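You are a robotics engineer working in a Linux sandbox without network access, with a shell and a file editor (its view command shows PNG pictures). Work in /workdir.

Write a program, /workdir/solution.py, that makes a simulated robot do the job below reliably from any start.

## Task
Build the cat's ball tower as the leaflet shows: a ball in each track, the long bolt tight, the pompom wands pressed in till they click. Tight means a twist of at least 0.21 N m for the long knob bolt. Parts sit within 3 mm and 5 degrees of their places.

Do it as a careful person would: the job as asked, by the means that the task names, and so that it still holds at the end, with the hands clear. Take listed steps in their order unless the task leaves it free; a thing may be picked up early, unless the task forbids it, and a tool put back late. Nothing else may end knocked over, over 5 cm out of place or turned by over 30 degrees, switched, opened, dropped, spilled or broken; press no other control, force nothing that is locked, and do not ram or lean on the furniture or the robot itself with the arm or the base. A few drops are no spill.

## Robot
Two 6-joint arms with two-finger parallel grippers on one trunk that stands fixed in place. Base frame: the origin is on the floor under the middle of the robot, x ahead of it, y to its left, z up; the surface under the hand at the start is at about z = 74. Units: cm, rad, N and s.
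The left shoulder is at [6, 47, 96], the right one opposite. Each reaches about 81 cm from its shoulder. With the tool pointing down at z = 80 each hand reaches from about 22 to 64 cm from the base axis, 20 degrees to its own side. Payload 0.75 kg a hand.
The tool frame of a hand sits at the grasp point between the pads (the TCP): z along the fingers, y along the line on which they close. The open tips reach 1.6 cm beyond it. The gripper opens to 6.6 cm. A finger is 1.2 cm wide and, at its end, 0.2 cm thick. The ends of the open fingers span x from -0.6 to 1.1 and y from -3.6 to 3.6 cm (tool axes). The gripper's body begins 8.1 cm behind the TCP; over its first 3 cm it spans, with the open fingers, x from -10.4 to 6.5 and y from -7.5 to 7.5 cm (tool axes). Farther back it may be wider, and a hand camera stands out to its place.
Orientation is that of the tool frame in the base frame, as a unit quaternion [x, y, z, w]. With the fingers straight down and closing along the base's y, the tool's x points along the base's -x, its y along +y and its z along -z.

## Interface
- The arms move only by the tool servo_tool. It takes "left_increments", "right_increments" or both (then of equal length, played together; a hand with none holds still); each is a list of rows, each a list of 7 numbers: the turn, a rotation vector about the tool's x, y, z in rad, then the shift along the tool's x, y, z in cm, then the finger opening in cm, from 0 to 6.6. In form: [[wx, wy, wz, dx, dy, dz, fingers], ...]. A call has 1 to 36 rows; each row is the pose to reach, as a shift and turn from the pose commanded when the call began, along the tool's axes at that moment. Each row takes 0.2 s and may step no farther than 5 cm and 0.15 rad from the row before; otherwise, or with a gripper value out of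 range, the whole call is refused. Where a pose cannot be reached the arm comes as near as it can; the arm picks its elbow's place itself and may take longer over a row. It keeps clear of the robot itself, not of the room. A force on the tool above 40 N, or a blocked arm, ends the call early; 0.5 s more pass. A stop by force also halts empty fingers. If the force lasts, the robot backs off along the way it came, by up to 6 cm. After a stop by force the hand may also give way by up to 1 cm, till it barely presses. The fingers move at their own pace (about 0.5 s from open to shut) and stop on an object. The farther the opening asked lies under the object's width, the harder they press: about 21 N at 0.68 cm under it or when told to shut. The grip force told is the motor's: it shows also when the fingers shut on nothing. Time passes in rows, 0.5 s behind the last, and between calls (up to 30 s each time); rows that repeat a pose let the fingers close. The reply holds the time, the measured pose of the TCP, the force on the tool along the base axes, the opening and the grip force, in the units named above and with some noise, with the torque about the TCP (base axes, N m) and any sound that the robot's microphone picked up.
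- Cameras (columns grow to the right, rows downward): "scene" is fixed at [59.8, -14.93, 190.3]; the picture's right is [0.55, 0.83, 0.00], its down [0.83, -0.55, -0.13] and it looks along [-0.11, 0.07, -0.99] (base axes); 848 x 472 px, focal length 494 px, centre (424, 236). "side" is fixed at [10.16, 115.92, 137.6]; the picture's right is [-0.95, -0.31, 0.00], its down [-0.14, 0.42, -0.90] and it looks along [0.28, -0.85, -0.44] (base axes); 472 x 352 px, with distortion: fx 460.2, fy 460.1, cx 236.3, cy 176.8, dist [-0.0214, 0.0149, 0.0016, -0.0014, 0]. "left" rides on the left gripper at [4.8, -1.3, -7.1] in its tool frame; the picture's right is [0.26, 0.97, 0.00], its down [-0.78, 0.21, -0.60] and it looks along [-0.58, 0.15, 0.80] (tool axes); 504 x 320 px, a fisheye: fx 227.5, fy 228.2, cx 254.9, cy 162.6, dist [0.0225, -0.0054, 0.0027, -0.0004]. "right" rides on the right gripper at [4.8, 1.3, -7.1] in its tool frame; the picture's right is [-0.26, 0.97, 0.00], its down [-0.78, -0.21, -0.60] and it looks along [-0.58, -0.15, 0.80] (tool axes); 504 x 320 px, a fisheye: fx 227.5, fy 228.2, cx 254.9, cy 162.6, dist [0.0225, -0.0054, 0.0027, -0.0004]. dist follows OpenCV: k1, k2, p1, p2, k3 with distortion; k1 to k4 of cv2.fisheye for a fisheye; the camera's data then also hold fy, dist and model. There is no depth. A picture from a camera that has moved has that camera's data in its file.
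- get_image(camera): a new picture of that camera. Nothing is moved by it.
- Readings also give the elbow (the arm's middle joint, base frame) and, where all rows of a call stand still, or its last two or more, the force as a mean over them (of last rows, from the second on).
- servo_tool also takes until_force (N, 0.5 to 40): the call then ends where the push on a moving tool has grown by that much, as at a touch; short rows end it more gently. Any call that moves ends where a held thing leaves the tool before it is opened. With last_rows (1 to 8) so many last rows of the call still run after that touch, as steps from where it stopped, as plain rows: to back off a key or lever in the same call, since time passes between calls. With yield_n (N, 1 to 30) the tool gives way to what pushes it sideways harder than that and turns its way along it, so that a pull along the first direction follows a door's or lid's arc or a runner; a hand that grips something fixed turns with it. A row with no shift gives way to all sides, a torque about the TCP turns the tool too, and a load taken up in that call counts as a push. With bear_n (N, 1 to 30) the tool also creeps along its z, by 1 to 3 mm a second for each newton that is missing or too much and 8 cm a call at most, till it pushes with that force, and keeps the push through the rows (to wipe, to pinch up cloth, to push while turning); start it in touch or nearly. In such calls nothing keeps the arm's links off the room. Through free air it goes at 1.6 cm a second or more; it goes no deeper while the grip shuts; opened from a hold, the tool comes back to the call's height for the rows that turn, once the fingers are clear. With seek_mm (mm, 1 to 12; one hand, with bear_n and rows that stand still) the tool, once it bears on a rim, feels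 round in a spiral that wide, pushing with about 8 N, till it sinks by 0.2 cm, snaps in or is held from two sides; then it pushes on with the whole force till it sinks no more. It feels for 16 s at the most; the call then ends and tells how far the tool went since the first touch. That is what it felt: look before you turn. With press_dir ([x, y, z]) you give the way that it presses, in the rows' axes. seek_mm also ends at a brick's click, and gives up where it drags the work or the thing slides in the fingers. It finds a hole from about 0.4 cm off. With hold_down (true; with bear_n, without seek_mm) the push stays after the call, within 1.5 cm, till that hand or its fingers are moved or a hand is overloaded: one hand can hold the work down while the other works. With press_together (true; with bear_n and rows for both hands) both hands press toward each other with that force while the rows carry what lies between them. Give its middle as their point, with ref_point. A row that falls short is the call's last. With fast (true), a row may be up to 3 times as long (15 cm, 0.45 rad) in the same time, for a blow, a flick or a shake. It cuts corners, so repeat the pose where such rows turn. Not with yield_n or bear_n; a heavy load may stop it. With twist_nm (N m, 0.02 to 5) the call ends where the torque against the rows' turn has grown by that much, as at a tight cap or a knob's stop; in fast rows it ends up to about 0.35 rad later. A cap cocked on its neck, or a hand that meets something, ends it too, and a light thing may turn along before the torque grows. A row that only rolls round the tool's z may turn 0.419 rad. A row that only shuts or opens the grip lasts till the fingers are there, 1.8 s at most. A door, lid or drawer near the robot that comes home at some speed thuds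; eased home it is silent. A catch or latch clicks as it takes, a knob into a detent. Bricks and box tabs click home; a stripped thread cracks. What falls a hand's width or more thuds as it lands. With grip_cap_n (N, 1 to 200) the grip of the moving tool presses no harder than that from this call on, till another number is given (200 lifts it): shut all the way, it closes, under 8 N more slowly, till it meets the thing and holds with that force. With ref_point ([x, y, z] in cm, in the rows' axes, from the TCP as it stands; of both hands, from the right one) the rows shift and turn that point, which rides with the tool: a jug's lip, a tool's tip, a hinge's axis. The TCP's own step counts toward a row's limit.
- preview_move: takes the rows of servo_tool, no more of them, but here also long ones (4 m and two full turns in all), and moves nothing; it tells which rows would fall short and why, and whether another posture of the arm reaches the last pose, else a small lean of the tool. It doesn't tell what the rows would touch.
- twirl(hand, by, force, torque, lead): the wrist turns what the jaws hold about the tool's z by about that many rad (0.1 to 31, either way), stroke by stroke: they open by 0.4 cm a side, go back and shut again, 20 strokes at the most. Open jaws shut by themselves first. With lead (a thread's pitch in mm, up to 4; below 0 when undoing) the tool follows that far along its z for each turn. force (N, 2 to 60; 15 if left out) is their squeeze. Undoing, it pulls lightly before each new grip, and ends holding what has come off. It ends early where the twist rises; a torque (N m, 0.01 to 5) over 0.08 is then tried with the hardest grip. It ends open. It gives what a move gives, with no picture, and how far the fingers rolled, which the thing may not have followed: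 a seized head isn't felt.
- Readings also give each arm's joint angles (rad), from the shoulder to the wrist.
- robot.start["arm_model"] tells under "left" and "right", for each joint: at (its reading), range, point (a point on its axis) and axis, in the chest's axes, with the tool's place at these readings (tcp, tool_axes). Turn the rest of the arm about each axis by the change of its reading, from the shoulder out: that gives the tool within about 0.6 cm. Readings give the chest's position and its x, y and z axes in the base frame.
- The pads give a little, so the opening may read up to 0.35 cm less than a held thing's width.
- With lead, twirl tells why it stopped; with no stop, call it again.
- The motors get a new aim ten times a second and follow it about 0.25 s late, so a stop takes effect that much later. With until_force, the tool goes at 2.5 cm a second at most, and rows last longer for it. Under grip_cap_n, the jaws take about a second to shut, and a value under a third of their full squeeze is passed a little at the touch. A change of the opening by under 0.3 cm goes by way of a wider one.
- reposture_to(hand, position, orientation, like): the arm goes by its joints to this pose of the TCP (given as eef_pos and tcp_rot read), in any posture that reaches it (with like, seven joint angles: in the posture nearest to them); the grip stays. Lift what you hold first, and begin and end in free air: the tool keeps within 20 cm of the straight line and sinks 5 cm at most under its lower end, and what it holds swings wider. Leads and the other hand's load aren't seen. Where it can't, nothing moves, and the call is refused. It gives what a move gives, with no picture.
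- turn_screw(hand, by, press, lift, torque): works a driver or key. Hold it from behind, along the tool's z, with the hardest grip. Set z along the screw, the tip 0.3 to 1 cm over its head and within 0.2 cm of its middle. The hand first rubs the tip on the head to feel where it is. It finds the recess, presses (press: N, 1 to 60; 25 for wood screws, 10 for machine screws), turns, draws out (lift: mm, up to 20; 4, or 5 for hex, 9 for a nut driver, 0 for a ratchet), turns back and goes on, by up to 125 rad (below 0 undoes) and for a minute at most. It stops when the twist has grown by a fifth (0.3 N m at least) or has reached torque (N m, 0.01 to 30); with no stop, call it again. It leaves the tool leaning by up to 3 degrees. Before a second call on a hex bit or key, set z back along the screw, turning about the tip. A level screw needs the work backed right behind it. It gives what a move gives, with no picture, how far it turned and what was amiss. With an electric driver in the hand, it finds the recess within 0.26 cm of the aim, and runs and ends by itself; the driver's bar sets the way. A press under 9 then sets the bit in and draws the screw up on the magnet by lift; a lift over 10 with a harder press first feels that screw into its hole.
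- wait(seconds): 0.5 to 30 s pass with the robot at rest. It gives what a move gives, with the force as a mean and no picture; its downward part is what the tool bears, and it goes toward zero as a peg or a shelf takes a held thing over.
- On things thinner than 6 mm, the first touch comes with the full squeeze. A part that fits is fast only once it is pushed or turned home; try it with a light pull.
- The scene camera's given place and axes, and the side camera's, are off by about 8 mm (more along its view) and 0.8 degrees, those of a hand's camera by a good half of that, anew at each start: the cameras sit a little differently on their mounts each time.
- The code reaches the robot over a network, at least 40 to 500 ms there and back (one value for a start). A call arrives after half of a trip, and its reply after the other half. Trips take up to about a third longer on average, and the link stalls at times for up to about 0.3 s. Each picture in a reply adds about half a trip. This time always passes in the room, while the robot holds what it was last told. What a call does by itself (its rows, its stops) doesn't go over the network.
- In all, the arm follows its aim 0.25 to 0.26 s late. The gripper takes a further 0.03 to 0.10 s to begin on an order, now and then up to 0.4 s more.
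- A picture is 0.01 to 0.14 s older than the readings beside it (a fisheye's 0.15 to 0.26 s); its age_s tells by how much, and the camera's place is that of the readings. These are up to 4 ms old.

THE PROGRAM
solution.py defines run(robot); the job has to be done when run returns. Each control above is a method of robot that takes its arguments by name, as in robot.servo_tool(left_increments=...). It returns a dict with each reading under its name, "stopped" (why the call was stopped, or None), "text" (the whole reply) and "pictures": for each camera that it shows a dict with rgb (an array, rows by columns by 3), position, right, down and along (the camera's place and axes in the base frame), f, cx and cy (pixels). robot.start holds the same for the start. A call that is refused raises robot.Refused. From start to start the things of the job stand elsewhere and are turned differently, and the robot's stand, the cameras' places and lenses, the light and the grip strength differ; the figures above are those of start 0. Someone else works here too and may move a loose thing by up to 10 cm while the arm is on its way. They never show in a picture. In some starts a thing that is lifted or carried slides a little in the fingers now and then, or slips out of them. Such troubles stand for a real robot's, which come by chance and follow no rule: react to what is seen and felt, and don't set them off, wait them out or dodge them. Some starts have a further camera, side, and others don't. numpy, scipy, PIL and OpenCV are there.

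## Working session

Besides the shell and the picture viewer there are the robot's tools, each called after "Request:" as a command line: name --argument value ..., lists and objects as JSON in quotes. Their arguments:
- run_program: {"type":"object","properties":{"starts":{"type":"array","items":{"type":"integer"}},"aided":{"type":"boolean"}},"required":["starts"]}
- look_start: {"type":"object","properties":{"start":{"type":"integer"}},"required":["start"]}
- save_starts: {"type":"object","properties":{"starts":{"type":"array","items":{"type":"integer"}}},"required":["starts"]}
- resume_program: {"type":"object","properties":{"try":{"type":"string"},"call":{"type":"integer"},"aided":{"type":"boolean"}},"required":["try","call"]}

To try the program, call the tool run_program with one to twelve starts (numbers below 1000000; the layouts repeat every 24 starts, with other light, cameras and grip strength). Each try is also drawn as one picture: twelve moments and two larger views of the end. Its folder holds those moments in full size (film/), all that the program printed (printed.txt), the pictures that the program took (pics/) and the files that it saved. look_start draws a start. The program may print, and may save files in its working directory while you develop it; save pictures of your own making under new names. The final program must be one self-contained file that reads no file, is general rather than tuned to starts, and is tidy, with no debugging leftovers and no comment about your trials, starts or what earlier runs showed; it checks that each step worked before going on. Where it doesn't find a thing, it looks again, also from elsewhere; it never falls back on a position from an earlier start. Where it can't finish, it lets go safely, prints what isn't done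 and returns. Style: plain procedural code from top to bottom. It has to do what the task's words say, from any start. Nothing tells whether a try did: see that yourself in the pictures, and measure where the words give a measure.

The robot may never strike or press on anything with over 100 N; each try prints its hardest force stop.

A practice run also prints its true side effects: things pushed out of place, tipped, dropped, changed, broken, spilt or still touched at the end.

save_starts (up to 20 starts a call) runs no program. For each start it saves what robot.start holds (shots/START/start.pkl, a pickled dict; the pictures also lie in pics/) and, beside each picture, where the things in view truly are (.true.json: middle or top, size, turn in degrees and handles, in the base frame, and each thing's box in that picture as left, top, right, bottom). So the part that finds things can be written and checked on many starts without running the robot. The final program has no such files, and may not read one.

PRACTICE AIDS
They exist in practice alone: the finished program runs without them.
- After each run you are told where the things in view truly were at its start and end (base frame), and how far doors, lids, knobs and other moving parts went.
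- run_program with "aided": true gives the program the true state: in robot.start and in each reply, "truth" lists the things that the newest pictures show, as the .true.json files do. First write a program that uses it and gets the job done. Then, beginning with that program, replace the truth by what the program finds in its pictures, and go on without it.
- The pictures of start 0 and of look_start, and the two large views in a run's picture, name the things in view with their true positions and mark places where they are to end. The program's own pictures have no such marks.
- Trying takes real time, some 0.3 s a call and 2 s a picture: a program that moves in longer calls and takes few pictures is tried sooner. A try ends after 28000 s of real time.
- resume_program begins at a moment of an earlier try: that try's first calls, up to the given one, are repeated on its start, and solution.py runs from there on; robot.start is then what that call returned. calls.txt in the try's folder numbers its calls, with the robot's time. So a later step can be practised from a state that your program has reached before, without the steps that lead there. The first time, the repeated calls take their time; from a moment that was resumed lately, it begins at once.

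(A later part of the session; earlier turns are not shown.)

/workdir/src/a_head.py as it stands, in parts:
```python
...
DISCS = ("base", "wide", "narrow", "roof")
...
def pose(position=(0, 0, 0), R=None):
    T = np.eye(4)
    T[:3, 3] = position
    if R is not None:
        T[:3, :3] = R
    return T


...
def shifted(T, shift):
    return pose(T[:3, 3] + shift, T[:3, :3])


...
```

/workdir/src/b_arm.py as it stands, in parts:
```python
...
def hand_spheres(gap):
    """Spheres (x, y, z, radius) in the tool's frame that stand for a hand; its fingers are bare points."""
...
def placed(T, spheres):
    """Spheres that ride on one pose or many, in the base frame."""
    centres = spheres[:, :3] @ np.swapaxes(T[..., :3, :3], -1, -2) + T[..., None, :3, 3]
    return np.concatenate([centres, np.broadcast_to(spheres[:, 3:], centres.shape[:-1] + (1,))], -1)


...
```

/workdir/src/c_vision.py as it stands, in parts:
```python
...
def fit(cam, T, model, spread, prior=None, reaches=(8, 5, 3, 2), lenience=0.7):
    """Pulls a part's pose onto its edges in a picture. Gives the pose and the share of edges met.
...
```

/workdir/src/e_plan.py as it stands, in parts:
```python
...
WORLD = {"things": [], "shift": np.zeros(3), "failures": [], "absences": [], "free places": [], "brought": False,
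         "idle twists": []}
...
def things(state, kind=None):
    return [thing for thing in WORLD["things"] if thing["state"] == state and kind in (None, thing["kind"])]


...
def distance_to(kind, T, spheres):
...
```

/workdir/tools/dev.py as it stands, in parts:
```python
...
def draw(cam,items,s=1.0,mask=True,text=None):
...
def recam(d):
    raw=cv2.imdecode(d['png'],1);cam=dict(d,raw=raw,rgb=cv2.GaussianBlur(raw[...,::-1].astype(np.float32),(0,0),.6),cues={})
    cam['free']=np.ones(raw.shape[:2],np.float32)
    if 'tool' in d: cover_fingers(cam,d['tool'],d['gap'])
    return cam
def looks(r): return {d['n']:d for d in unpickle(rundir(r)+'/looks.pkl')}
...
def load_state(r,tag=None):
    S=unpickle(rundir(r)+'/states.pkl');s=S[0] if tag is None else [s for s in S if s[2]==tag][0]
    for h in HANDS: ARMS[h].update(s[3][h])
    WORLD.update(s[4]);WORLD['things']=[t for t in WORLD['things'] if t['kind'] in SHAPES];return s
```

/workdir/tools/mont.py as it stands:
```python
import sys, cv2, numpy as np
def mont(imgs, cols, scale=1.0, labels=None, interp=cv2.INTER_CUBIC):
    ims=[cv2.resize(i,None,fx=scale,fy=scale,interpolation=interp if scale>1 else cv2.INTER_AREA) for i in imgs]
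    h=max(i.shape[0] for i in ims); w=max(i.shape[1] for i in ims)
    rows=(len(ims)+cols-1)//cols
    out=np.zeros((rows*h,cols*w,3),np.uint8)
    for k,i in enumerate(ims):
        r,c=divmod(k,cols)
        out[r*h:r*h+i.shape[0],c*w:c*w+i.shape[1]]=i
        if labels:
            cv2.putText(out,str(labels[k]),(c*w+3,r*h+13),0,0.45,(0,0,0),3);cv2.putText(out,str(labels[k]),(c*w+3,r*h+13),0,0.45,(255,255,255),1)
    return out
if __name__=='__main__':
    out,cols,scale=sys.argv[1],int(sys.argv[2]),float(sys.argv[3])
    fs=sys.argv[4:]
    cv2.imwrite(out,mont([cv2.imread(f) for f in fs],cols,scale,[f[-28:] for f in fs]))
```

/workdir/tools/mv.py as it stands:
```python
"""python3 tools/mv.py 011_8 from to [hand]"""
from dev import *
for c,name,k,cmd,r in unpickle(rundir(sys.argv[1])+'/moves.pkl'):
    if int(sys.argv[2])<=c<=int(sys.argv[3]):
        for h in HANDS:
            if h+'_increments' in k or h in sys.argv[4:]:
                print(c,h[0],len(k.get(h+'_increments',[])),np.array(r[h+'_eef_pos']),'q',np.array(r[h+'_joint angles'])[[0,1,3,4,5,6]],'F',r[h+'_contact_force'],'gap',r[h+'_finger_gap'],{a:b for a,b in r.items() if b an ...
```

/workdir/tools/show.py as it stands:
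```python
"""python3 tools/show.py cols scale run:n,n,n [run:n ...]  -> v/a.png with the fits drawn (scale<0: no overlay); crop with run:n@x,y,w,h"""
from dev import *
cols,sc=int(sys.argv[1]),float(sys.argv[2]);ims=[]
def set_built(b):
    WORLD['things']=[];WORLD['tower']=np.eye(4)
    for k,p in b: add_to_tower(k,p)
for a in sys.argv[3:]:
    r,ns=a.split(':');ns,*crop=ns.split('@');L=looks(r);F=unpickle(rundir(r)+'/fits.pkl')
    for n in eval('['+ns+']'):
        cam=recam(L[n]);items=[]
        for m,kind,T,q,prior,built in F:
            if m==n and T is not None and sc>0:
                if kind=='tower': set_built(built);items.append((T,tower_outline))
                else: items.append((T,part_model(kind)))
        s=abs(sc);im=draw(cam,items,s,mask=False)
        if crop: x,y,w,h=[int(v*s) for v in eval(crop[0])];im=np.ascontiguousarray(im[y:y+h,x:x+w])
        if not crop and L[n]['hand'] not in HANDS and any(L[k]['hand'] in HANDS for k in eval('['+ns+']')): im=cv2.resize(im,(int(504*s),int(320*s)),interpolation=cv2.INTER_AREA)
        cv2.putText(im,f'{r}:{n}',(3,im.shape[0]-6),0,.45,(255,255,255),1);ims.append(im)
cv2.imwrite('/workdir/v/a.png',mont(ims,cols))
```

```bash
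cd /workdir && python3 tools/show.py 3 1.0 017_117:200@130,60,560,380 017_117:201,202,203,204,205 017_117:206@130,60,560,380; python3 tools/mv.py 017_117 686 716
```

```text
687 r 34 [ 55.73 -32.46  83.83] q [0.15 0.53 1.68 0.62 0.65 2.15] F [-8.8, -2.1, 3.1] gap 6.6 {}
689 r 28 [ 56.62 -29.13  85.58] q [ 0.3   0.55  1.5   0.16  0.77 -0.6 ] F [-10.3, -3.1, 0.3] gap 6.6 {}
691 r 7 [ 58.32 -27.82  79.81] q [ 0.31  0.71  1.43  0.17  0.69 -0.62] F [-11.1, -4.4, 3.9] gap 2.04 {}
693 r 5 [ 59.26 -27.59  77.4 ] q [ 0.31  0.79  1.38  0.18  0.66 -0.64] F [-11.1, -5.1, 4.5] gap 2.04 {}
695 r 1 [ 59.47 -27.63  77.08] q [ 0.31  0.79  1.37  0.18  0.65 -0.64] F [-9.3, -6.1, 6.0] gap 2.04 {}
696 r 1 [ 59.47 -27.59  77.01] q [ 0.31  0.8   1.37  0.18  0.65 -0.65] F [-3.4, -4.4, 4.1] gap 2.04 {}
697 r 1 [ 59.27 -27.5   76.94] q [ 0.31  0.8   1.37  0.19  0.66 -0.65] F [-8.6, -5.7, 3.2] gap 2.04 {}
698 r 2 [ 59.46 -27.52  76.52] q [ 0.31  0.81  1.36  0.19  0.66 -0.65] F [-10.8, -5.1, 5.3] gap 2.04 {}
699 r 2 [ 59.58 -27.5   76.29] q [ 0.31  0.82  1.35  0.19  0.65 -0.65] F [-11.0, -6.6, 5.1] gap 2.04 {}
700 r 2 [ 59.69 -27.47  75.96] q [ 0.31  0.83  1.35  0.19  0.65 -0.65] F [-10.9, -6.7, 5.4] gap 2.04 {}
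701 r 2 [ 59.79 -27.49  75.77] q [ 0.31  0.83  1.34  0.19  0.65 -0.65] F [-10.3, -6.6, 6.3] gap 2.02 {}
702 r 2 [ 60.01 -27.43  75.77] q [ 0.31  0.84  1.33  0.18  0.65 -0.65] F [-14.7, -9.4, 9.7] gap 2.06 {}
703 r 2 [ 60.17 -27.37  75.77] q [ 0.31  0.84  1.33  0.18  0.65 -0.65] F [-17.0, -9.8, 12.4] gap 2.06 {}
704 r 4 [ 60.22 -27.34  75.8 ] q [ 0.31  0.84  1.33  0.18  0.65 -0.65] F [0.5, 0.5, 0.4] gap 2.06 {}
705 r 2 [ 60.23 -27.38  75.81] q [ 0.31  0.84  1.33  0.18  0.65 -0.65] F [9.3, 1.8, -1.8] gap 1.14 {}
706 r 2 [ 60.23 -27.39  75.8 ] q [ 0.31  0.84  1.33  0.18  0.64 -0.65] F [8.6, 1.8, -0.2] gap 0.48 {}
707 r 7 [ 60.12 -27.43  80.46] q [ 0.31  0.76  1.32  0.16  0.75 -0.62] F [2.5, 0.9, -6.6] gap 0.48 {}
709 r 17 [ 55.81 -52.95  80.23] q [-0.19  0.6   1.61  0.25  0.74 -1.06] F [2.0, 0.5, 5.1] gap 0.48 {}
710 r 7 [ 56.01 -52.66  76.64] q [-0.18  0.68  1.61  0.27  0.66 -1.08] F [-11.5, 0.6, 9.5] gap 0.48 {}
711 r 2 [ 56.2  -52.68  76.65] q [-0.18  0.68  1.61  0.28  0.65 -1.1 ] F [-7.6, 0.0, 8.1] gap 1.48 {}
712 r 7 [ 55.08 -53.54  81.17] q [-0.2   0.56  1.64  0.27  0.74 -1.1 ] F [11.2, -2.0, -6.0] gap 1.46 {}
713 r 2 [ 55.05 -53.57  81.19] q [-0.2   0.56  1.64  0.27  0.74 -1.1 ] F [12.4, -2.5, -5.0] gap 2.28 {}
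714 r 22 [  3.18 -23.75 106.18] q [ 1.74 -0.38  1.95 -0.06  1.62  0.06] F [-0.9, 9.8, 2.3] gap 2.28 {}
716 r 22 [ 58.18 -50.23  84.26] q [ 0.03  0.99  0.74 -0.24  1.71 -0.55] F [-22.2, 0.5, -0.4] gap 6.6 {}
```

View /workdir/v/a.png

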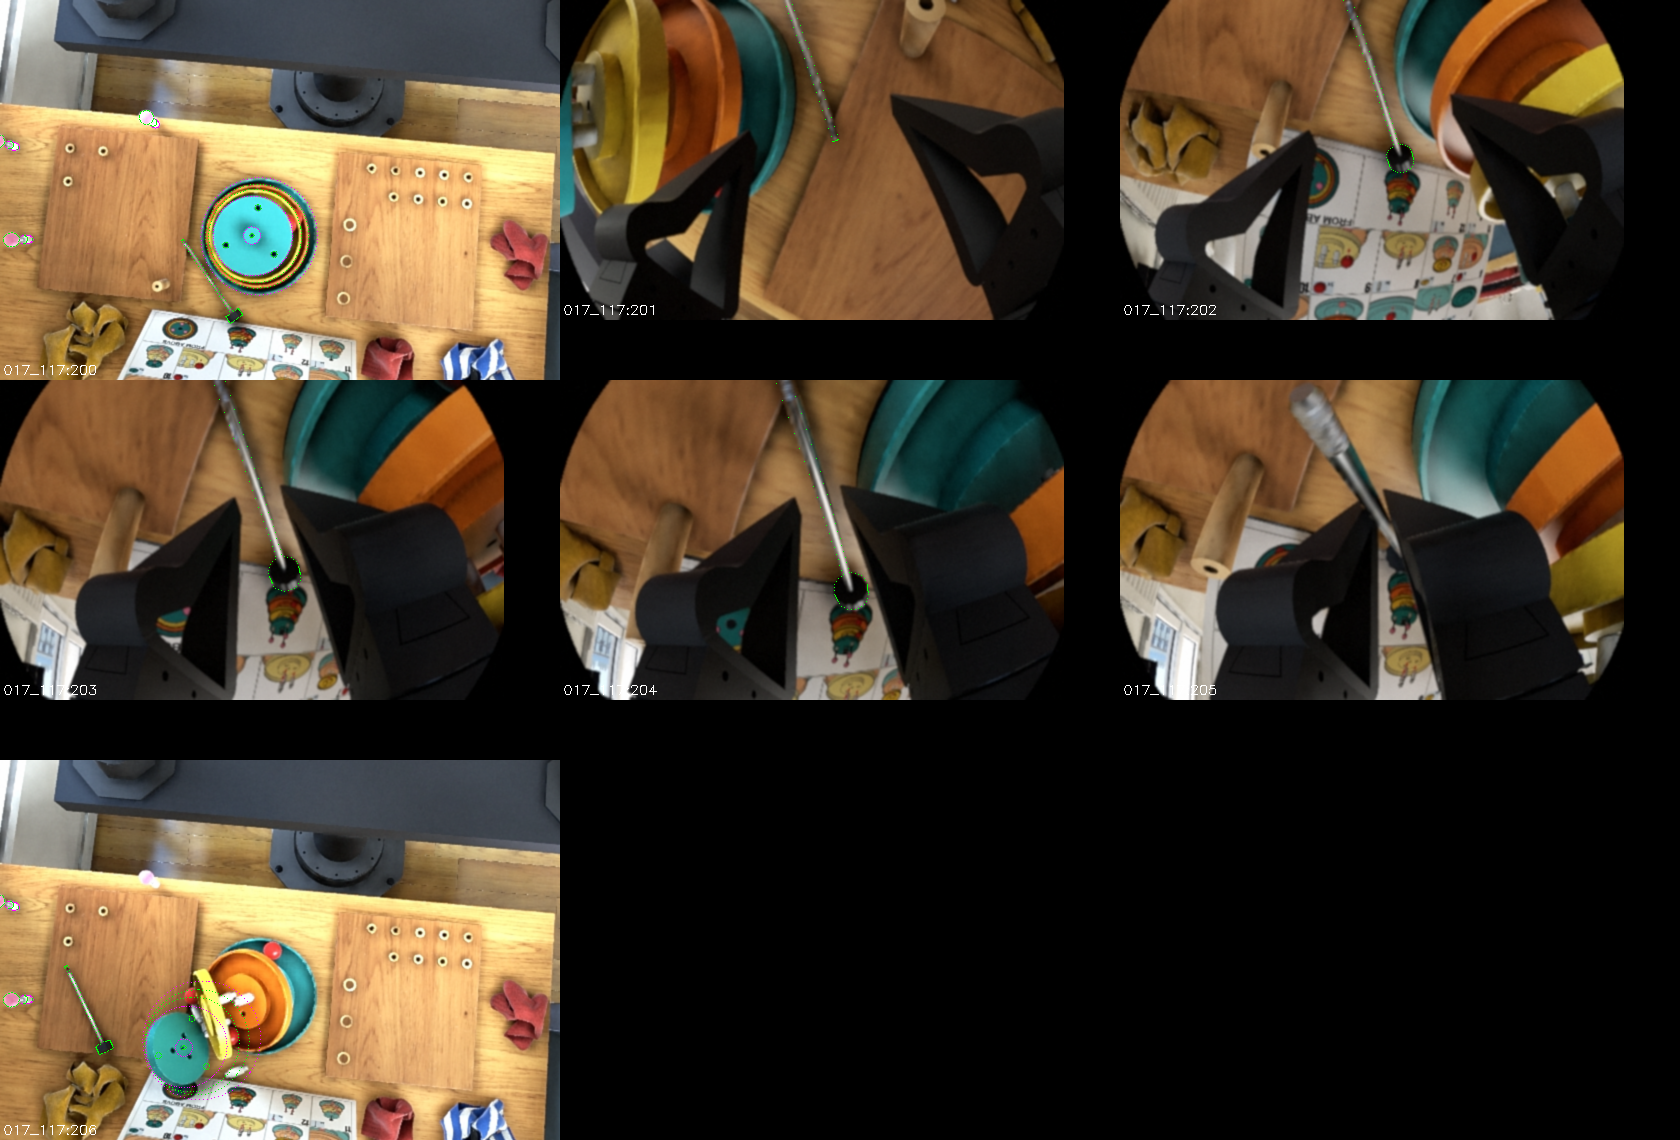

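```bash
cd /workdir && cat tools/dev.py tools/room.py; sed -n 1,140p src/a_head.py | grep -n -A28 "^SHAPES"; grep -n -B2 -A40 "^FINGER" src/b_arm.py
```

```text
import sys; sys.path.insert(0,'/workdir/tools')
import pickle,glob,os,json,time
for f in sorted(glob.glob('/workdir/src/[a-w]_*.py')): exec(compile(open(f).read(),f,'exec'))
from mont import mont
np.set_printoptions(precision=2,suppress=True,linewidth=200)
def draw(cam,items,s=1.0,mask=True,text=None):
    im=np.clip(cam['rgb'][...,::-1],0,255).astype(np.uint8).copy()
    if mask:
        e=cv2.morphologyEx((cam['free']>.5).astype(np.uint8),cv2.MORPH_GRADIENT,np.ones((2,2),np.uint8))>0; im[e]=(255,80,0)
    im=cv2.resize(im,None,fx=s,fy=s,interpolation=cv2.INTER_CUBIC)
    for T,model in items:
        for e in edges_for(cam,T,model):
            for u in project(cam,apply(T,e[0])):
                if np.abs(u).max()<3000: cv2.circle(im,tuple(np.round((u+.5)*s-.5).astype(int)),int(s>1.9),(255,0,255) if e[3] in('white','teal','bright') else (0,255,0),-1)
    if text: cv2.putText(im,text,(3,im.shape[0]-6),0,.45,(255,255,255),1)
    return im
def unpickle(f):
    out=[]
    if not os.path.exists(f): return out
    with open(f,'rb') as F:
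        while True:
            try: out.append(pickle.load(F))
            except Exception: return out
def rundir(r): return r if os.path.isdir(r) else sorted(glob.glob('/workdir/runs/'+r.replace('_','_start')))[0]
def recam(d):
    raw=cv2.imdecode(d['png'],1);cam=dict(d,raw=raw,rgb=cv2.GaussianBlur(raw[...,::-1].astype(np.float32),(0,0),.6),cues={})
    cam['free']=np.ones(raw.shape[:2],np.float32)
    if 'tool' in d: cover_fingers(cam,d['tool'],d['gap'])
    return cam
def looks(r): return {d['n']:d for d in unpickle(rundir(r)+'/looks.pkl')}
ARMS['left']['shoulder']=np.array([6.01,46.99,96.01]);ARMS['right']['shoulder']=np.array([6.01,-47.01,96.01])
def note(*a,**k): pass
keep_fit=keep_look=note_part=note
def set_built(b):
    WORLD['things']=[];WORLD['tower']=np.eye(4)
    for k,p in b: add_to_tower(k,p)
def frames(r):
    """per look: (n, look dict, list of fits, log text after it)"""
    import re
    L=looks(r);F=unpickle(rundir(r)+'/fits.pkl');parts=re.split(r'\] look (\d+) ',open(rundir(r)+'/log.txt').read());txt=dict(zip(map(int,parts[1::2]),parts[2::2]))
    return [(n,L[n],[f[1:] for f in F if f[0]==n],txt.get(n,'')) for n in L]
def load_state(r,tag=None):
    S=unpickle(rundir(r)+'/states.pkl');s=S[0] if tag is None else [s for s in S if s[2]==tag][0]
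    for h in HANDS: ARMS[h].update(s[3][h])
    WORLD.update(s[4]);WORLD['things']=[t for t in WORLD['things'] if t['kind'] in SHAPES];return s
"""python3 tools/room.py run:state:call[-call] ... : tightest spots along the commanded rows"""
from dev import *
for a in sys.argv[1:]:
    r_,tag,cs=a.split(':');cs=[int(x) for x in cs.split('-')];s=load_state(r_,int(tag));ALL=list(WORLD['things'])
    prev=None
    for c,name,k,cmd,r in unpickle(rundir(r_)+'/moves.pkl'):
        if cs[0]<=c<=cs[-1]:
            take_readings(prev)
            for h in HANDS:
                if h+'_increments' in k:
                    T=np.array([cmd[h]@pose(x[3:6],rot(x[:3])) for x in k[h+'_increments']])
                    out=[]
                    for part,S in (('fing',placed(T,hand_spheres(6.6)[:-len(PALM)])),('palm',placed(T,PALM)),('link',link_spheres(h,T))):
                        for t in ALL:
                            if t['state']!='held':
                                d=distance_to(t['kind'],t['T'],S);out.append((round(d.min(),1),part,t['kind']+t['state'][0],int(d.argmin())))
                        o=ARMS[other(h)]
                        d=between(S,np.vstack([placed(o['tool'],hand_spheres(o['gap'])),link_spheres(other(h),o['tool'])]));out.append((round(d.min(),1),part,'arm',int(d.argmin())))
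                    print(r_,c,h,len(T),T[0,:3,3],T[-1,:3,3],'top',T[:,2,3].max().round(),[' '.join(map(str,x)) for x in sorted(out)[:3]])
        prev=r
22:SHAPES = {
23-    "base": [(11.8, -2.8, 0.0)],
24-    "wide": [(10.0, -2.0, 0.0)],
25-    "narrow": [(8.6, -2.0, 0.0)],
26-    "roof": [(7.0, -2.2, 0.0), (1.5, 0.0, 1.4)],
27-    "post": [(0.51, -2.35, -1.45), (0.81, -1.45, 1.45), (0.51, 1.45, 2.35)],
28-    "ball": [(1.1, -1.8, 1.8), (1.8, -1.1, 1.1)],
29-    "bolt": [(0.27, -18.7, -0.8), (1.5, -0.8, 0.8)],
30-    "wand": [(0.51, -2.05, -1.15), (0.81, -1.15, 1.1), (0.35, 1.1, 4.8), (1.3, 4.8, 7.5)],
31-    "shaft": [(0.28, -18.7, -12.7), (0.28, -12.7, -6.7), (0.28, -6.7, -0.8)],
32-    "thread": [(0.29, -18.7, -15.8)],
33-    "knob": [(1.5, -0.8, 0.8)],
34-    "tower": [(10.0, 0.0, 5.0), (8.6, 5.0, 10.0), (3.2, 10.0, 14.0)],
35-    "mast": [(2.3, 0.0, 16.0)],
36-    "tube": [(0.9, -8.5, 0.0)],
37-    "cup": [(0.9, -1.2, 0.0)],
38-    "leaflet": [(26.0, -2.0, 0.0)],
39-}
40-DISCS = ("base", "wide", "narrow", "roof")
41-COUNTS = {"base": 1, "wide": 1, "narrow": 1, "roof": 1, "ball": 3, "wand": 3, "bolt": 1, "post": 9}
42-WIDTHS = {"wide": 0.4, "narrow": 0.4, "roof": 3.0, "ball": 3.6, "wand": 1.6, "bolt": 0.6, "post": 1.6}
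43-HUB = {"base": 7.2, "wide": 5.4, "narrow": 4.0}
44-GROOVE, RIM, BEVEL = 1.5, 0.4, 0.08
45-PIN = 0.9
46-POST_RING = 2.4
47-WAND_RING = 5.0
48-BALL = 1.8
49-POMPOM, POMPOM_HEIGHT = 1.37, 6.15
50-SHAFT = 17.9
8-PINCH = np.array([0.25, 0.0, 1.1])
9-# Cross-sections of a finger: z, least x, greatest x, inner y, outer y.
10:FINGER = np.array([(1.6, -0.25, 0.75, 0.0, 0.2), (-0.5, -1.0, 1.2, 0.2, 1.1), (-2.8, -1.83, 1.66, 0.43, 2.1),
11-                   (-3.7, -2.15, 1.9, 0.5, 2.4), (-4.6, -2.5, 2.7, 0.55, 2.6), (-5.6, -2.8, 3.05, 0.6, 2.7),
12-                   (-6.4, -2.8, 3.0, 0.6, 2.8), (-8.0, -2.8, 2.7, 0.6, 3.2)])
13-# Spheres (x, y, z, radius) round the rest of the hand.
14-PALM = np.array([(0, y, -9.8, 2.5) for y in (-5.3, -2.7, 0, 2.7, 5.3)]
15-                + [(5.4, y, -8.1, 1.4) for y in (-1.3, 1.3)] + [(-8.8, y, -11.9, 3.0) for y in (-0.7, 0.7)]
16-                + [(-0.5, 0, -12, 3.7), (0, 0, -16, 3.5), (0, 0, -20, 4.0)])
17-# An arm's tilt turns its tool's orientation as read into the one it really has; all poses here are the real ones.
18-ARMS = {hand: {"tilt": np.eye(3)} for hand in HANDS}
19-SOUNDS = []
20-
21-
22-class Trouble(Exception):
23-    """A step did not work out."""
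24-
25-
26-# A picture with nothing of use in it can also leave the sums without a result.
27-MISHAPS = (Trouble, ValueError, IndexError, ArithmeticError, cv2.error)
28-
29-
30-def other(hand):
31-    return "left" if hand == "right" else "right"
32-
33-
34-def tool_pose(hand, q):
35-    waist = rot_z(q[0])
36-    forearm = waist @ rot_y(q[1] + q[2] - np.pi / 2)
37-    R = forearm @ rot_x(q[3]) @ rot_y(q[4]) @ rot_x(q[5]) @ rot_y(np.pi / 2)
38-    upper = waist @ rot_y(q[1] - SHOULDER_ZERO)
39-    reach = UPPER_ARM * upper[:, 0] + FOREARM * forearm[:, 0] + HAND_LENGTH * R[:, 2]
40-    return pose(ARMS[hand]["shoulder"] + reach, ARMS[hand]["tilt"] @ R)
41-
42-
43-def joints(hand, T):
44-    """Joint angles for one pose or many; beyond its reach the arm is stretched."""
45-    R = ARMS[hand]["tilt"].T @ T[..., :3, :3]
46-    wrist = T[..., :3, 3] - HAND_LENGTH * R[..., 2] - ARMS[hand]["shoulder"]
47-    waist = np.arctan2(wrist[..., 1], wrist[..., 0])
48-    rise = np.arcsin(wrist[..., 2] / length(wrist))
49-    d = np.clip(length(wrist), 5, 60.45)
50-    above = np.arccos((UPPER_ARM ** 2 + d * d - FOREARM ** 2) / (2 * UPPER_ARM * d))
```

```bash
cd /workdir && cat > tools/t.py <<'E'
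from dev import *
s=load_state('017_117',15)
L=looks('017_117')
print(WORLD['tower'][:3,3],WORLD['shift'])
import inspect
for n in (201,202,203,204,205):
    cam=recam(L[n]);
    best=None
    for dx in (-2,-1,0,1):
      for dy in (-1,0,1):
        for dz in (-1,0):
          T,q=fit(cam,shifted(WORLD['tower'],[dx,dy,dz]),tower_model,[1,1,1,.03,.03,.1])
          if best is None or q>best[1]: best=(T,q)
    print(n,best[0][:3,3],best[0][:3,2],best[1],L[n]['tool'][:3,3],L[n]['tool'][:3,2],L[n]['tool'][:3,0],L[n]['gap'])
    T=best[0]
    for t in things('built'):
        if t['kind'] in DISCS:
            S=placed(L[n]['tool'],hand_spheres(L[n]['gap']))
            d=np.array([distance_to(t['kind'],T@t['place'],S[i:i+1]) for i in range(len(S))])
            print('   ',t['kind'],d.min().round(2),hand_spheres(L[n]['gap'])[d.argmin()])
E
grep -n "^def " src/c_vision.py src/d_find.py src/f_map.py src/b_arm.py | cut -c1-150; python3 tools/t.py;ls runs/017_start117 runs/017_start117/film
```

```text
src/c_vision.py:3:def project(cam, points):
src/c_vision.py:22:def ray(cam, pixel):
src/c_vision.py:28:def at_height(cam, pixel, z):
src/c_vision.py:33:def camera(picture):
src/c_vision.py:42:def sample(image, pixels):
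src/c_vision.py:49:def cue(cam, name):
src/c_vision.py:84:def circle(centre, radius, count, cue_name, reach):
src/c_vision.py:89:def sphere_edge(centre, radius, eye, cue_name):
src/c_vision.py:97:def pierces(eye, points, cylinder, before=np.inf):
src/c_vision.py:111:def only(edge, keep):
src/c_vision.py:115:def cylinder_edges(cylinder, others, eye, cue_name):
src/c_vision.py:142:def hole_places(kind):
src/c_vision.py:146:def outline(kind, eye, holes=()):
src/c_vision.py:180:def in_picture(cam, T, edge):
src/c_vision.py:192:def edges_for(cam, T, model):
src/c_vision.py:196:def match(cam, T, model, shifts, width):
src/c_vision.py:215:def grid(span, step, heights=(0.0,)):
src/c_vision.py:220:def search(cam, T, model, span, step, heights=(0.0,)):
src/c_vision.py:225:def edge_strength(cam, pixels, normals):
src/c_vision.py:238:def agreement(cam, T, model, shifts):
src/c_vision.py:249:def find_edges(cam, T, model, reach, lenience):
src/c_vision.py:280:def fit(cam, T, model, spread, prior=None, reaches=(8, 5, 3, 2), lenience=0.7):
src/c_vision.py:304:def best_of(*fits):
src/c_vision.py:308:def turn_to_holes(cam, T, kind):
src/c_vision.py:321:def fit_disc(cam, guess, kind, span):
src/c_vision.py:338:def nominal_mount(hand):
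src/c_vision.py:344:def finger_edges(gap):
src/c_vision.py:358:def find_mount(cam, hand, gap):
src/c_vision.py:366:def cover(cam, points, margin=2):
src/c_vision.py:374:def cover_spheres(cam, spheres, margin):
src/c_vision.py:381:def cover_part(cam, kind, T, margin=2):
src/c_vision.py:389:def cover_arm(cam, hand, margin):
src/c_vision.py:394:def cover_fingers(cam, tool, gap):
src/c_vision.py:404:def look(robot, hand):
src/c_vision.py:414:def level_hand(hand, cam, T):
src/d_find.py:9:def top_view(cam, image, area, z, step):
src/d_find.py:16:def around(centre, reach):
src/d_find.py:20:def inside(area, point):
src/d_find.py:24:def peaks(cam, kind, area, z):
src/d_find.py:35:def resting_poses(cam, kind, pixel, ground):
src/d_find.py:49:def streaks(cam, kind, point):
src/d_find.py:62:def size_up(cam, kind, pixel, ground):
src/d_find.py:77:def spot_disc(cam, kind, area, z):
src/d_find.py:88:def spot(cam, kind, area, ground=GROUND):
src/d_find.py:101:def spot_bores(cam, area, z):
src/d_find.py:116:def spot_cups(cam, ground):
src/d_find.py:123:def spot_leaflet(cam, base):
src/f_map.py:6:def part_model(kind):
src/f_map.py:10:def tower_outline(eye):
src/f_map.py:34:def move_tower(T):
src/f_map.py:40:def add_to_tower(kind, place):
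src/f_map.py:44:def shift_map(shift):
src/f_map.py:53:def turn_tower(cam, T):
src/f_map.py:63:def see_tower(hand, cam, before=(), still=False):
src/f_map.py:87:def scene_view(robot, name="scene"):
src/f_map.py:97:def top_disc():
src/f_map.py:101:def before_disc(cam, point, among):
src/f_map.py:107:def over_tower(cam, point):
src/f_map.py:111:def misgiving(cam, kind, T):
src/f_map.py:121:def loose_in(cam, kind, area):
src/f_map.py:134:def failures_at(thing, record="failures"):
src/f_map.py:139:def holders_in(cam, area):
src/f_map.py:148:def survey(robot):
src/f_map.py:185:def look_down(robot, hand, point, distance, lean=5):
src/f_map.py:200:def nearest_hand(point):
src/f_map.py:204:def other_views(robot, area):
src/f_map.py:216:def hunt(robot, kind):
src/f_map.py:233:def find_holder(robot):
src/f_map.py:248:def find_base(robot):
src/b_arm.py:30:def other(hand):
src/b_arm.py:34:def tool_pose(hand, q):
src/b_arm.py:43:def joints(hand, T):
src/b_arm.py:61:def slack(hand, T):
src/b_arm.py:67:def strain(hand, T):
src/b_arm.py:73:def jacobian_at(hand, q):
src/b_arm.py:78:def friction(hand, q):
src/b_arm.py:84:def listen(reply):
src/b_arm.py:90:def take_readings(reply):
src/b_arm.py:99:def set_up_arms(robot):
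src/b_arm.py:109:def forget_command(hand):
src/b_arm.py:114:def resting(hand):
src/b_arm.py:119:def row(hand, T):
src/b_arm.py:125:def send(robot, hand, commands, **options):
src/b_arm.py:152:def follow(robot, hand, path, push=None, rest=1, free=True, **options):
src/b_arm.py:176:def paced(hand, path, speed):
src/b_arm.py:193:def line(A, B, count):
src/b_arm.py:198:def glide(robot, hand, goal, speed=2.5, **options):
src/b_arm.py:203:def miss_at(hand, goal, point):
src/b_arm.py:208:def inch(robot, hand, miss, point):
src/b_arm.py:224:def trim(robot, hand, goal, point=PINCH, within=0.1):
src/b_arm.py:233:def settle(robot, hand, goal, point=PINCH, within=0.1, speed=1.5):
src/b_arm.py:242:def adjust(robot, hand, goal, point=PINCH, within=0.12):
src/b_arm.py:248:def relax(robot, hand, kept=0.0):
src/b_arm.py:257:def stretched(hand, T, most):
src/b_arm.py:265:def touch_down(robot, hand, way):
src/b_arm.py:278:def fingers(robot, hand, opening, **options):
src/b_arm.py:283:def aim(heading, lean=0.0):
src/b_arm.py:288:def hand_spheres(gap):
src/b_arm.py:297:def placed(T, spheres):
src/b_arm.py:303:def link_spheres(hand, T):
src/b_arm.py:313:def pinching(point, R):
src/b_arm.py:318:def drawn_back(T, distance):
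[ 52.37 -15.66  76.8 ] [-0.25 -1.3   0.  ]
runs/017_start117:
calls.txt
film
film.png
fits.pkl
log.txt
looks.pkl
moves.pkl
pics
printed.txt
solution.py
states.pkl

runs/017_start117/film:
00_0s.png
01_88s.png
02_218s.png
03_436s.png
04_640s.png
05_836s.png
06_1041s.png
07_1213s.png
08_1386s.png
09_1438s.png
10_1481s.png
11_1525s.pngTraceback (most recent call last):
  File "/workdir/tools/t.py", line 12, in <module>
    T,q=fit(cam,shifted(WORLD['tower'],[dx,dy,dz]),tower_model,[1,1,1,.03,.03,.1])
                                                   ^^^^^^^^^^^
NameError: name 'tower_model' is not defined
```

```bash
cd /workdir && sed -i 's/tower_model/tower_outline/' tools/t.py && python3 tools/t.py; sed -n 1,60p src/f_map.py; sed -n 150,200p src/b_arm.py; sed -n 286,312p src/b_arm.py
```

```text
[ 52.37 -15.66  76.8 ] [-0.25 -1.3   0.  ]
201 [ 50.95 -15.95  76.48] [-0.02 -0.01  1.  ] 0.9167764793928669 [ 55.73 -32.46  83.83] [ 0.27  0.44 -0.86] [0.71 0.51 0.48] 6.6
    base 6.76 [-0.25 -3.5   1.6  -0.  ]
    wide 3.83 [ 0.75 -3.5   1.6   0.  ]
    narrow 4.46 [ 1.48 -5.01 -1.9   0.  ]
    roof 5.84 [ 2.7 -5.9 -4.6  0. ]
202 [ 50.77 -16.21  76.85] [ 0.03 -0.    1.  ] 0.7039822937506792 [ 56.62 -29.13  85.58] [ 0.24  0.24 -0.94] [-0.66 -0.67 -0.34] 6.6
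    base 7.09 [0.75 3.3  1.6  0.  ]
    wide 2.31 [0.75 3.5  1.6  0.  ]
    narrow 0.94 [-1.18  4.62 -1.   -0.  ]
    roof 1.31 [-2.8  6.  -5.6 -0. ]
203 [ 51.35 -16.04  76.67] [-0.01 -0.01  1.  ] 0.8571428571428571 [ 58.32 -27.82  79.81] [ 0.24  0.24 -0.94] [-0.65 -0.68 -0.34] 2.04
    base 1.62 [0.75 1.22 1.6  0.  ]
    wide 0.95 [-1.51  2.73 -1.9  -0.  ]
    narrow 0.54 [ 0.   5.3 -9.8  2.5]
    roof 0.97 [ 0.   5.3 -9.8  2.5]
204 [ 51.59 -14.51  76.61] [-0. -0.  1.] 0.7132894565832107 [ 59.26 -27.59  77.4 ] [ 0.24  0.24 -0.94] [-0.64 -0.69 -0.34] 2.04
    base 1.62 [-0.64  1.69  0.5  -0.  ]
    wide 1.65 [-2.15  3.42 -3.7  -0.  ]
    narrow 0.82 [ 0.   5.3 -9.8  2.5]
    roof 3.26 [ 0.   5.3 -9.8  2.5]
205 [ 51.76 -14.78  77.3 ] [-0.02  0.    1.  ] 0.8190199760088711 [ 60.12 -27.43  80.46] [ 0.24  0.24 -0.94] [-0.64 -0.69 -0.34] 0.48
    base 3.21 [-0.25  0.44  1.6  -0.  ]
    wide 3.02 [-1.83  2.34 -2.8  -0.  ]
    narrow 1.32 [ 0.   5.3 -9.8  2.5]
    roof 2.23 [ 0.   5.3 -9.8  2.5]
# ---------------------------------------------------------------- the map of the table

CONVINCING = {"base": 0.5, "wide": 0.45, "narrow": 0.6, "roof": 0.6, "ball": 0.68, "wand": 0.68, "bolt": 0.55, "post": 0.72}


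def part_model(kind):
    return lambda eye: outline(kind, eye, range(3))


def tower_outline(eye):
    """The edges in sight of all that is built, in the base's frame."""
    built = [thing for thing in things("built") if thing["kind"] != "ball"]
    discs = [thing for thing in built if thing["kind"] in DISCS]
    edges = []
    for thing in built:
        kind, place = thing["kind"], thing["place"]
        if kind == "bolt" or kind == "post" and place[2, 3] < discs[-1]["place"][2, 3]:
            continue
        own = outline(kind, apply(inverse(place), eye), range(3))
        for points, tangents, outward, name, reach in own[:1] if kind in DISCS and thing is not discs[-1] else own:
            edge = apply(place, points), tangents @ place[:3, :3].T, outward @ place[:3, :3].T, name, reach
            edges.append((edge, thing))
    points = np.vstack([edge[0] for edge, _ in edges])
    hidden = np.zeros(len(points), bool)
    for thing in built:
        foreign = np.concatenate([np.full(len(edge[0]), owner is not thing) for edge, owner in edges])
        inward = inverse(thing["place"])
        for radius, bottom, top in SHAPES[thing["kind"]]:
            hidden |= foreign & pierces(apply(inward, eye), apply(inward, points), (radius + 0.08, bottom, top), 1.0)
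    parts = np.split(hidden, np.cumsum([len(edge[0]) for edge, _ in edges])[:-1])
    return [only(edge, ~part) for (edge, _), part in zip(edges, parts)]


def move_tower(T):
    WORLD["tower"] = pose([*T[:2, 3], TABLE - SHAPES["base"][0][1]], rot_z(bearing(T[:3, 0])))
    for thing in things("built"):
        thing["T"] = WORLD["tower"] @ thing["place"]


def add_to_tower(kind, place):
    WORLD["things"].append({"kind": kind, "state": "built", "place": place, "T": WORLD["tower"] @ place})


def shift_map(shift):
    """A close look corrects the whole map, and in part the scene camera's place."""
    shift = np.array([*shift[:2], 0.0])
    WORLD["shift"] = np.clip(WORLD["shift"] + 0.5 * shift, -3.5, 3.5)
    WORLD["tower"], WORLD["table ends"] = shifted(WORLD["tower"], shift), WORLD["table ends"] + shift
    for thing in WORLD["things"]:
        thing["T"] = shifted(thing["T"], shift)


def turn_tower(cam, T):
    """Turns the tower's pose about its axis onto the holes and pegs in the picture."""
    def model(eye):
        return [edge for edge in tower_outline(eye) if edge[3] in ("dark", "white", "pink")]

    turns = [T @ pose(R=rot_z(angle * DEG)) for angle in range(-60, 61, 4)]
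    scores = np.ravel([match(cam, turned, model, np.zeros((1, 3)), 0.25) + np.zeros(1) for turned in turns])
    return turns[scores.argmax()] if scores.max() > scores[15] + 0.15 else T


def follow(robot, hand, path, push=None, rest=1, free=True, **options):
    """Takes the joints along a path, one entry a row, leading each by its friction and by a wanted push (N)."""
    arm = ARMS[hand]
    start = joints(hand, arm["tool"])
    middle, band = friction(hand, start)
    state = np.clip((joints(hand, arm["command"]) - start - arm["drift"] - middle) / band, -1, 1)
    path = np.array([start] + list(path))
    commands = []
    for k in range(1, len(path)):
        state = np.clip(state + (path[min(k + 1, len(path) - 1)] - path[k - 1]) / 0.001, -1, 1)
        middle, band = friction(hand, path[k])
        q = path[k] + middle + band * state + arm["drift"]
        if push is not None:
            q = q + SOFTNESS * (jacobian_at(hand, path[k])[:3].T @ push[k - 1]) / 100
        commands.append(tool_pose(hand, np.clip(q, LOWEST, HIGHEST)))
    arm["play"] = state
    reply = send(robot, hand, commands + commands[-1:] * rest, **options)
    if free and not reply["stopped"] and not resting(hand):
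        miss = np.clip(path[-1] - joints(hand, arm["tool"]), -0.04, 0.04)
        arm["drift"] = np.clip(arm["drift"] + (1 - arm["trust"]) * miss * (np.abs(state) > 0.9), -0.06, 0.06)
        arm["trust"] = 0.5
    return reply


def paced(hand, path, speed):
    """Picks rows from a finely divided joint path so that the tool starts and stops gently."""
    poses = [tool_pose(hand, q) for q in path]
    steps = np.array([step_to(a, b) for a, b in zip(poses, poses[1:])])
    cost = np.max([length(steps[:, :3]), length(steps[:, 3:]) * 32, np.abs(np.diff(path, axis=0)).max(1) * 26], 0)
    along = np.r_[0, np.cumsum(cost + 1e-6)]
    count = 1
    while True:
        k = np.arange(count)
        strides = np.minimum(speed * np.minimum(0.3 + 0.5 * k, 0.15 + 0.35 * k[::-1]), speed)
        if strides.sum() >= along[-1]:
            break
        count += 1
    marks = np.cumsum(strides) * along[-1] / strides.sum()
    return np.array([np.interp(marks, along, joint) for joint in np.transpose(path)]).T


def line(A, B, count):
    step = step_to(A, B)
    return np.array([nudged(A, step * share) for share in np.linspace(0, 1, count)])


def glide(robot, hand, goal, speed=2.5, **options):
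    """A straight move; speed in cm a row."""
    return follow(robot, hand, paced(hand, joints(hand, line(ARMS[hand]["tool"], goal, 16)), speed), **options)


def hand_spheres(gap):
    """Spheres (x, y, z, radius) in the tool's frame that stand for a hand; its fingers are bare points."""
    heights = np.array([1.6, 1.1, 0.5, -0.2, -1.0, -1.9, -2.8, -3.7, -4.6, -5.6, -6.8])
    x0, x1, y0, y1 = (np.interp(-heights, -FINGER[:, 0], column) for column in FINGER.T[1:])
    points = [np.stack([x, side * (gap / 2 + y), heights, 0 * x], 1)
              for side in (-1, 1) for x in (x0, (x0 + x1) / 2, x1) for y in (y0, y1)]
    return np.vstack(points + [PALM])


def placed(T, spheres):
    """Spheres that ride on one pose or many, in the base frame."""
    centres = spheres[:, :3] @ np.swapaxes(T[..., :3, :3], -1, -2) + T[..., None, :3, 3]
    return np.concatenate([centres, np.broadcast_to(spheres[:, 3:], centres.shape[:-1] + (1,))], -1)


def link_spheres(hand, T):
    q = joints(hand, T)
    shoulder, wrist = ARMS[hand]["shoulder"], T[..., None, :3, 3] - HAND_LENGTH * T[..., None, :3, 2]
    rise = SHOULDER_ZERO - q[..., 1:2]
    elbow = (shoulder + UPPER_ARM * (level(q[..., 0]) * np.cos(rise) + UP * np.sin(rise)))[..., None, :]
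    shares = np.linspace(0, 1, 7)[:-1, None]
    centres = np.concatenate([shoulder + (elbow - shoulder) * shares, elbow + (wrist - elbow) * shares], -2)
    return np.concatenate([centres, np.full(centres.shape[:-1] + (1,), 4.3)], -1)
```

```bash
cd /workdir && cat > tools/t.py <<'E'
from dev import *
s=load_state('017_117',15)
L=looks('017_117')
ims=[]
for n,p in ((202,[50.77,-16.21,76.85]),(203,[51.35,-16.04,76.67]),(204,[51.59,-14.9,76.61]),(205,[51.76,-14.78,77.3])):
    cam=recam(L[n]);
    T,q=fit(cam,pose(p,WORLD['tower'][:3,:3]),tower_outline,[1,1,1,.03,.03,.1])
    ims.append(draw(cam,[(T,tower_outline)],1.7,False,str(n)))
cv2.imwrite('v/a.png',np.vstack([np.hstack(ims[:2]),np.hstack(ims[2:])]))
E
python3 tools/t.py; python3 tools/room.py 017_117:15:707-714; sed -n 705,716p runs/017_start117/calls.txt | cut -c1-250; cat runs/017_start117/printed.txt | head -20
```

```text
017_117 707 right 7 [ 60.89 -27.55  78.03] [ 61.29 -27.72  83.  ] top 83.0 ['-0.3 fing tubef 1', '-0.3 palm narrowb 0', '-0.2 fing narrowb 1']
017_117 709 right 17 [ 61.02 -27.48  83.78] [ 55.66 -53.16  78.79] top 91.0 ['0.5 fing narrowb 0', '1.2 fing wideb 0', '1.3 fing roofb 0']
017_117 710 right 7 [ 55.76 -53.02  79.4 ] [ 56.19 -52.86  76.13] top 79.0 ['0.9 palm wandl 5', '1.1 fing wandl 4', '12.9 palm wandl 1']
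017_117 711 right 2 [ 56.31 -53.02  76.13] [ 56.31 -53.02  76.13] top 76.0 ['0.7 palm wandl 0', '0.9 fing wandl 0', '13.2 palm tubef 0']
017_117 712 right 7 [ 56.65 -53.39  78.52] [ 55.67 -54.38  82.85] top 83.0 ['0.7 fing wandl 0', '2.2 palm wandl 0', '12.6 palm wandl 3']
017_117 713 right 2 [ 55.45 -54.08  82.88] [ 55.45 -54.08  82.88] top 83.0 ['2.2 fing wandl 0', '6.2 palm wandl 0', '12.7 palm wandl 0']
017_117 714 right 22 [ 55.39 -52.56  83.23] [  4.23 -25.13 109.25] top 109.0 ['3.6 fing wandl 0', '5.8 fing roofb 8', '6.9 palm wandl 0']
705 1320.3 s servo_tool
706 1321.8 s servo_tool
707 1324.0 s servo_tool
708 1324.3 s get_image
709 1334.2 s servo_tool
710 1336.4 s servo_tool
711 1337.9 s servo_tool
712 1340.1 s servo_tool
713 1341.5 s servo_tool
714 1346.8 s servo_tool
715 1347.1 s get_image
716 1354.3 s servo_tool
Not done, as the tower is not where it was. Still to be fitted: 3 x wand, 1 x bolt.
15 15
```

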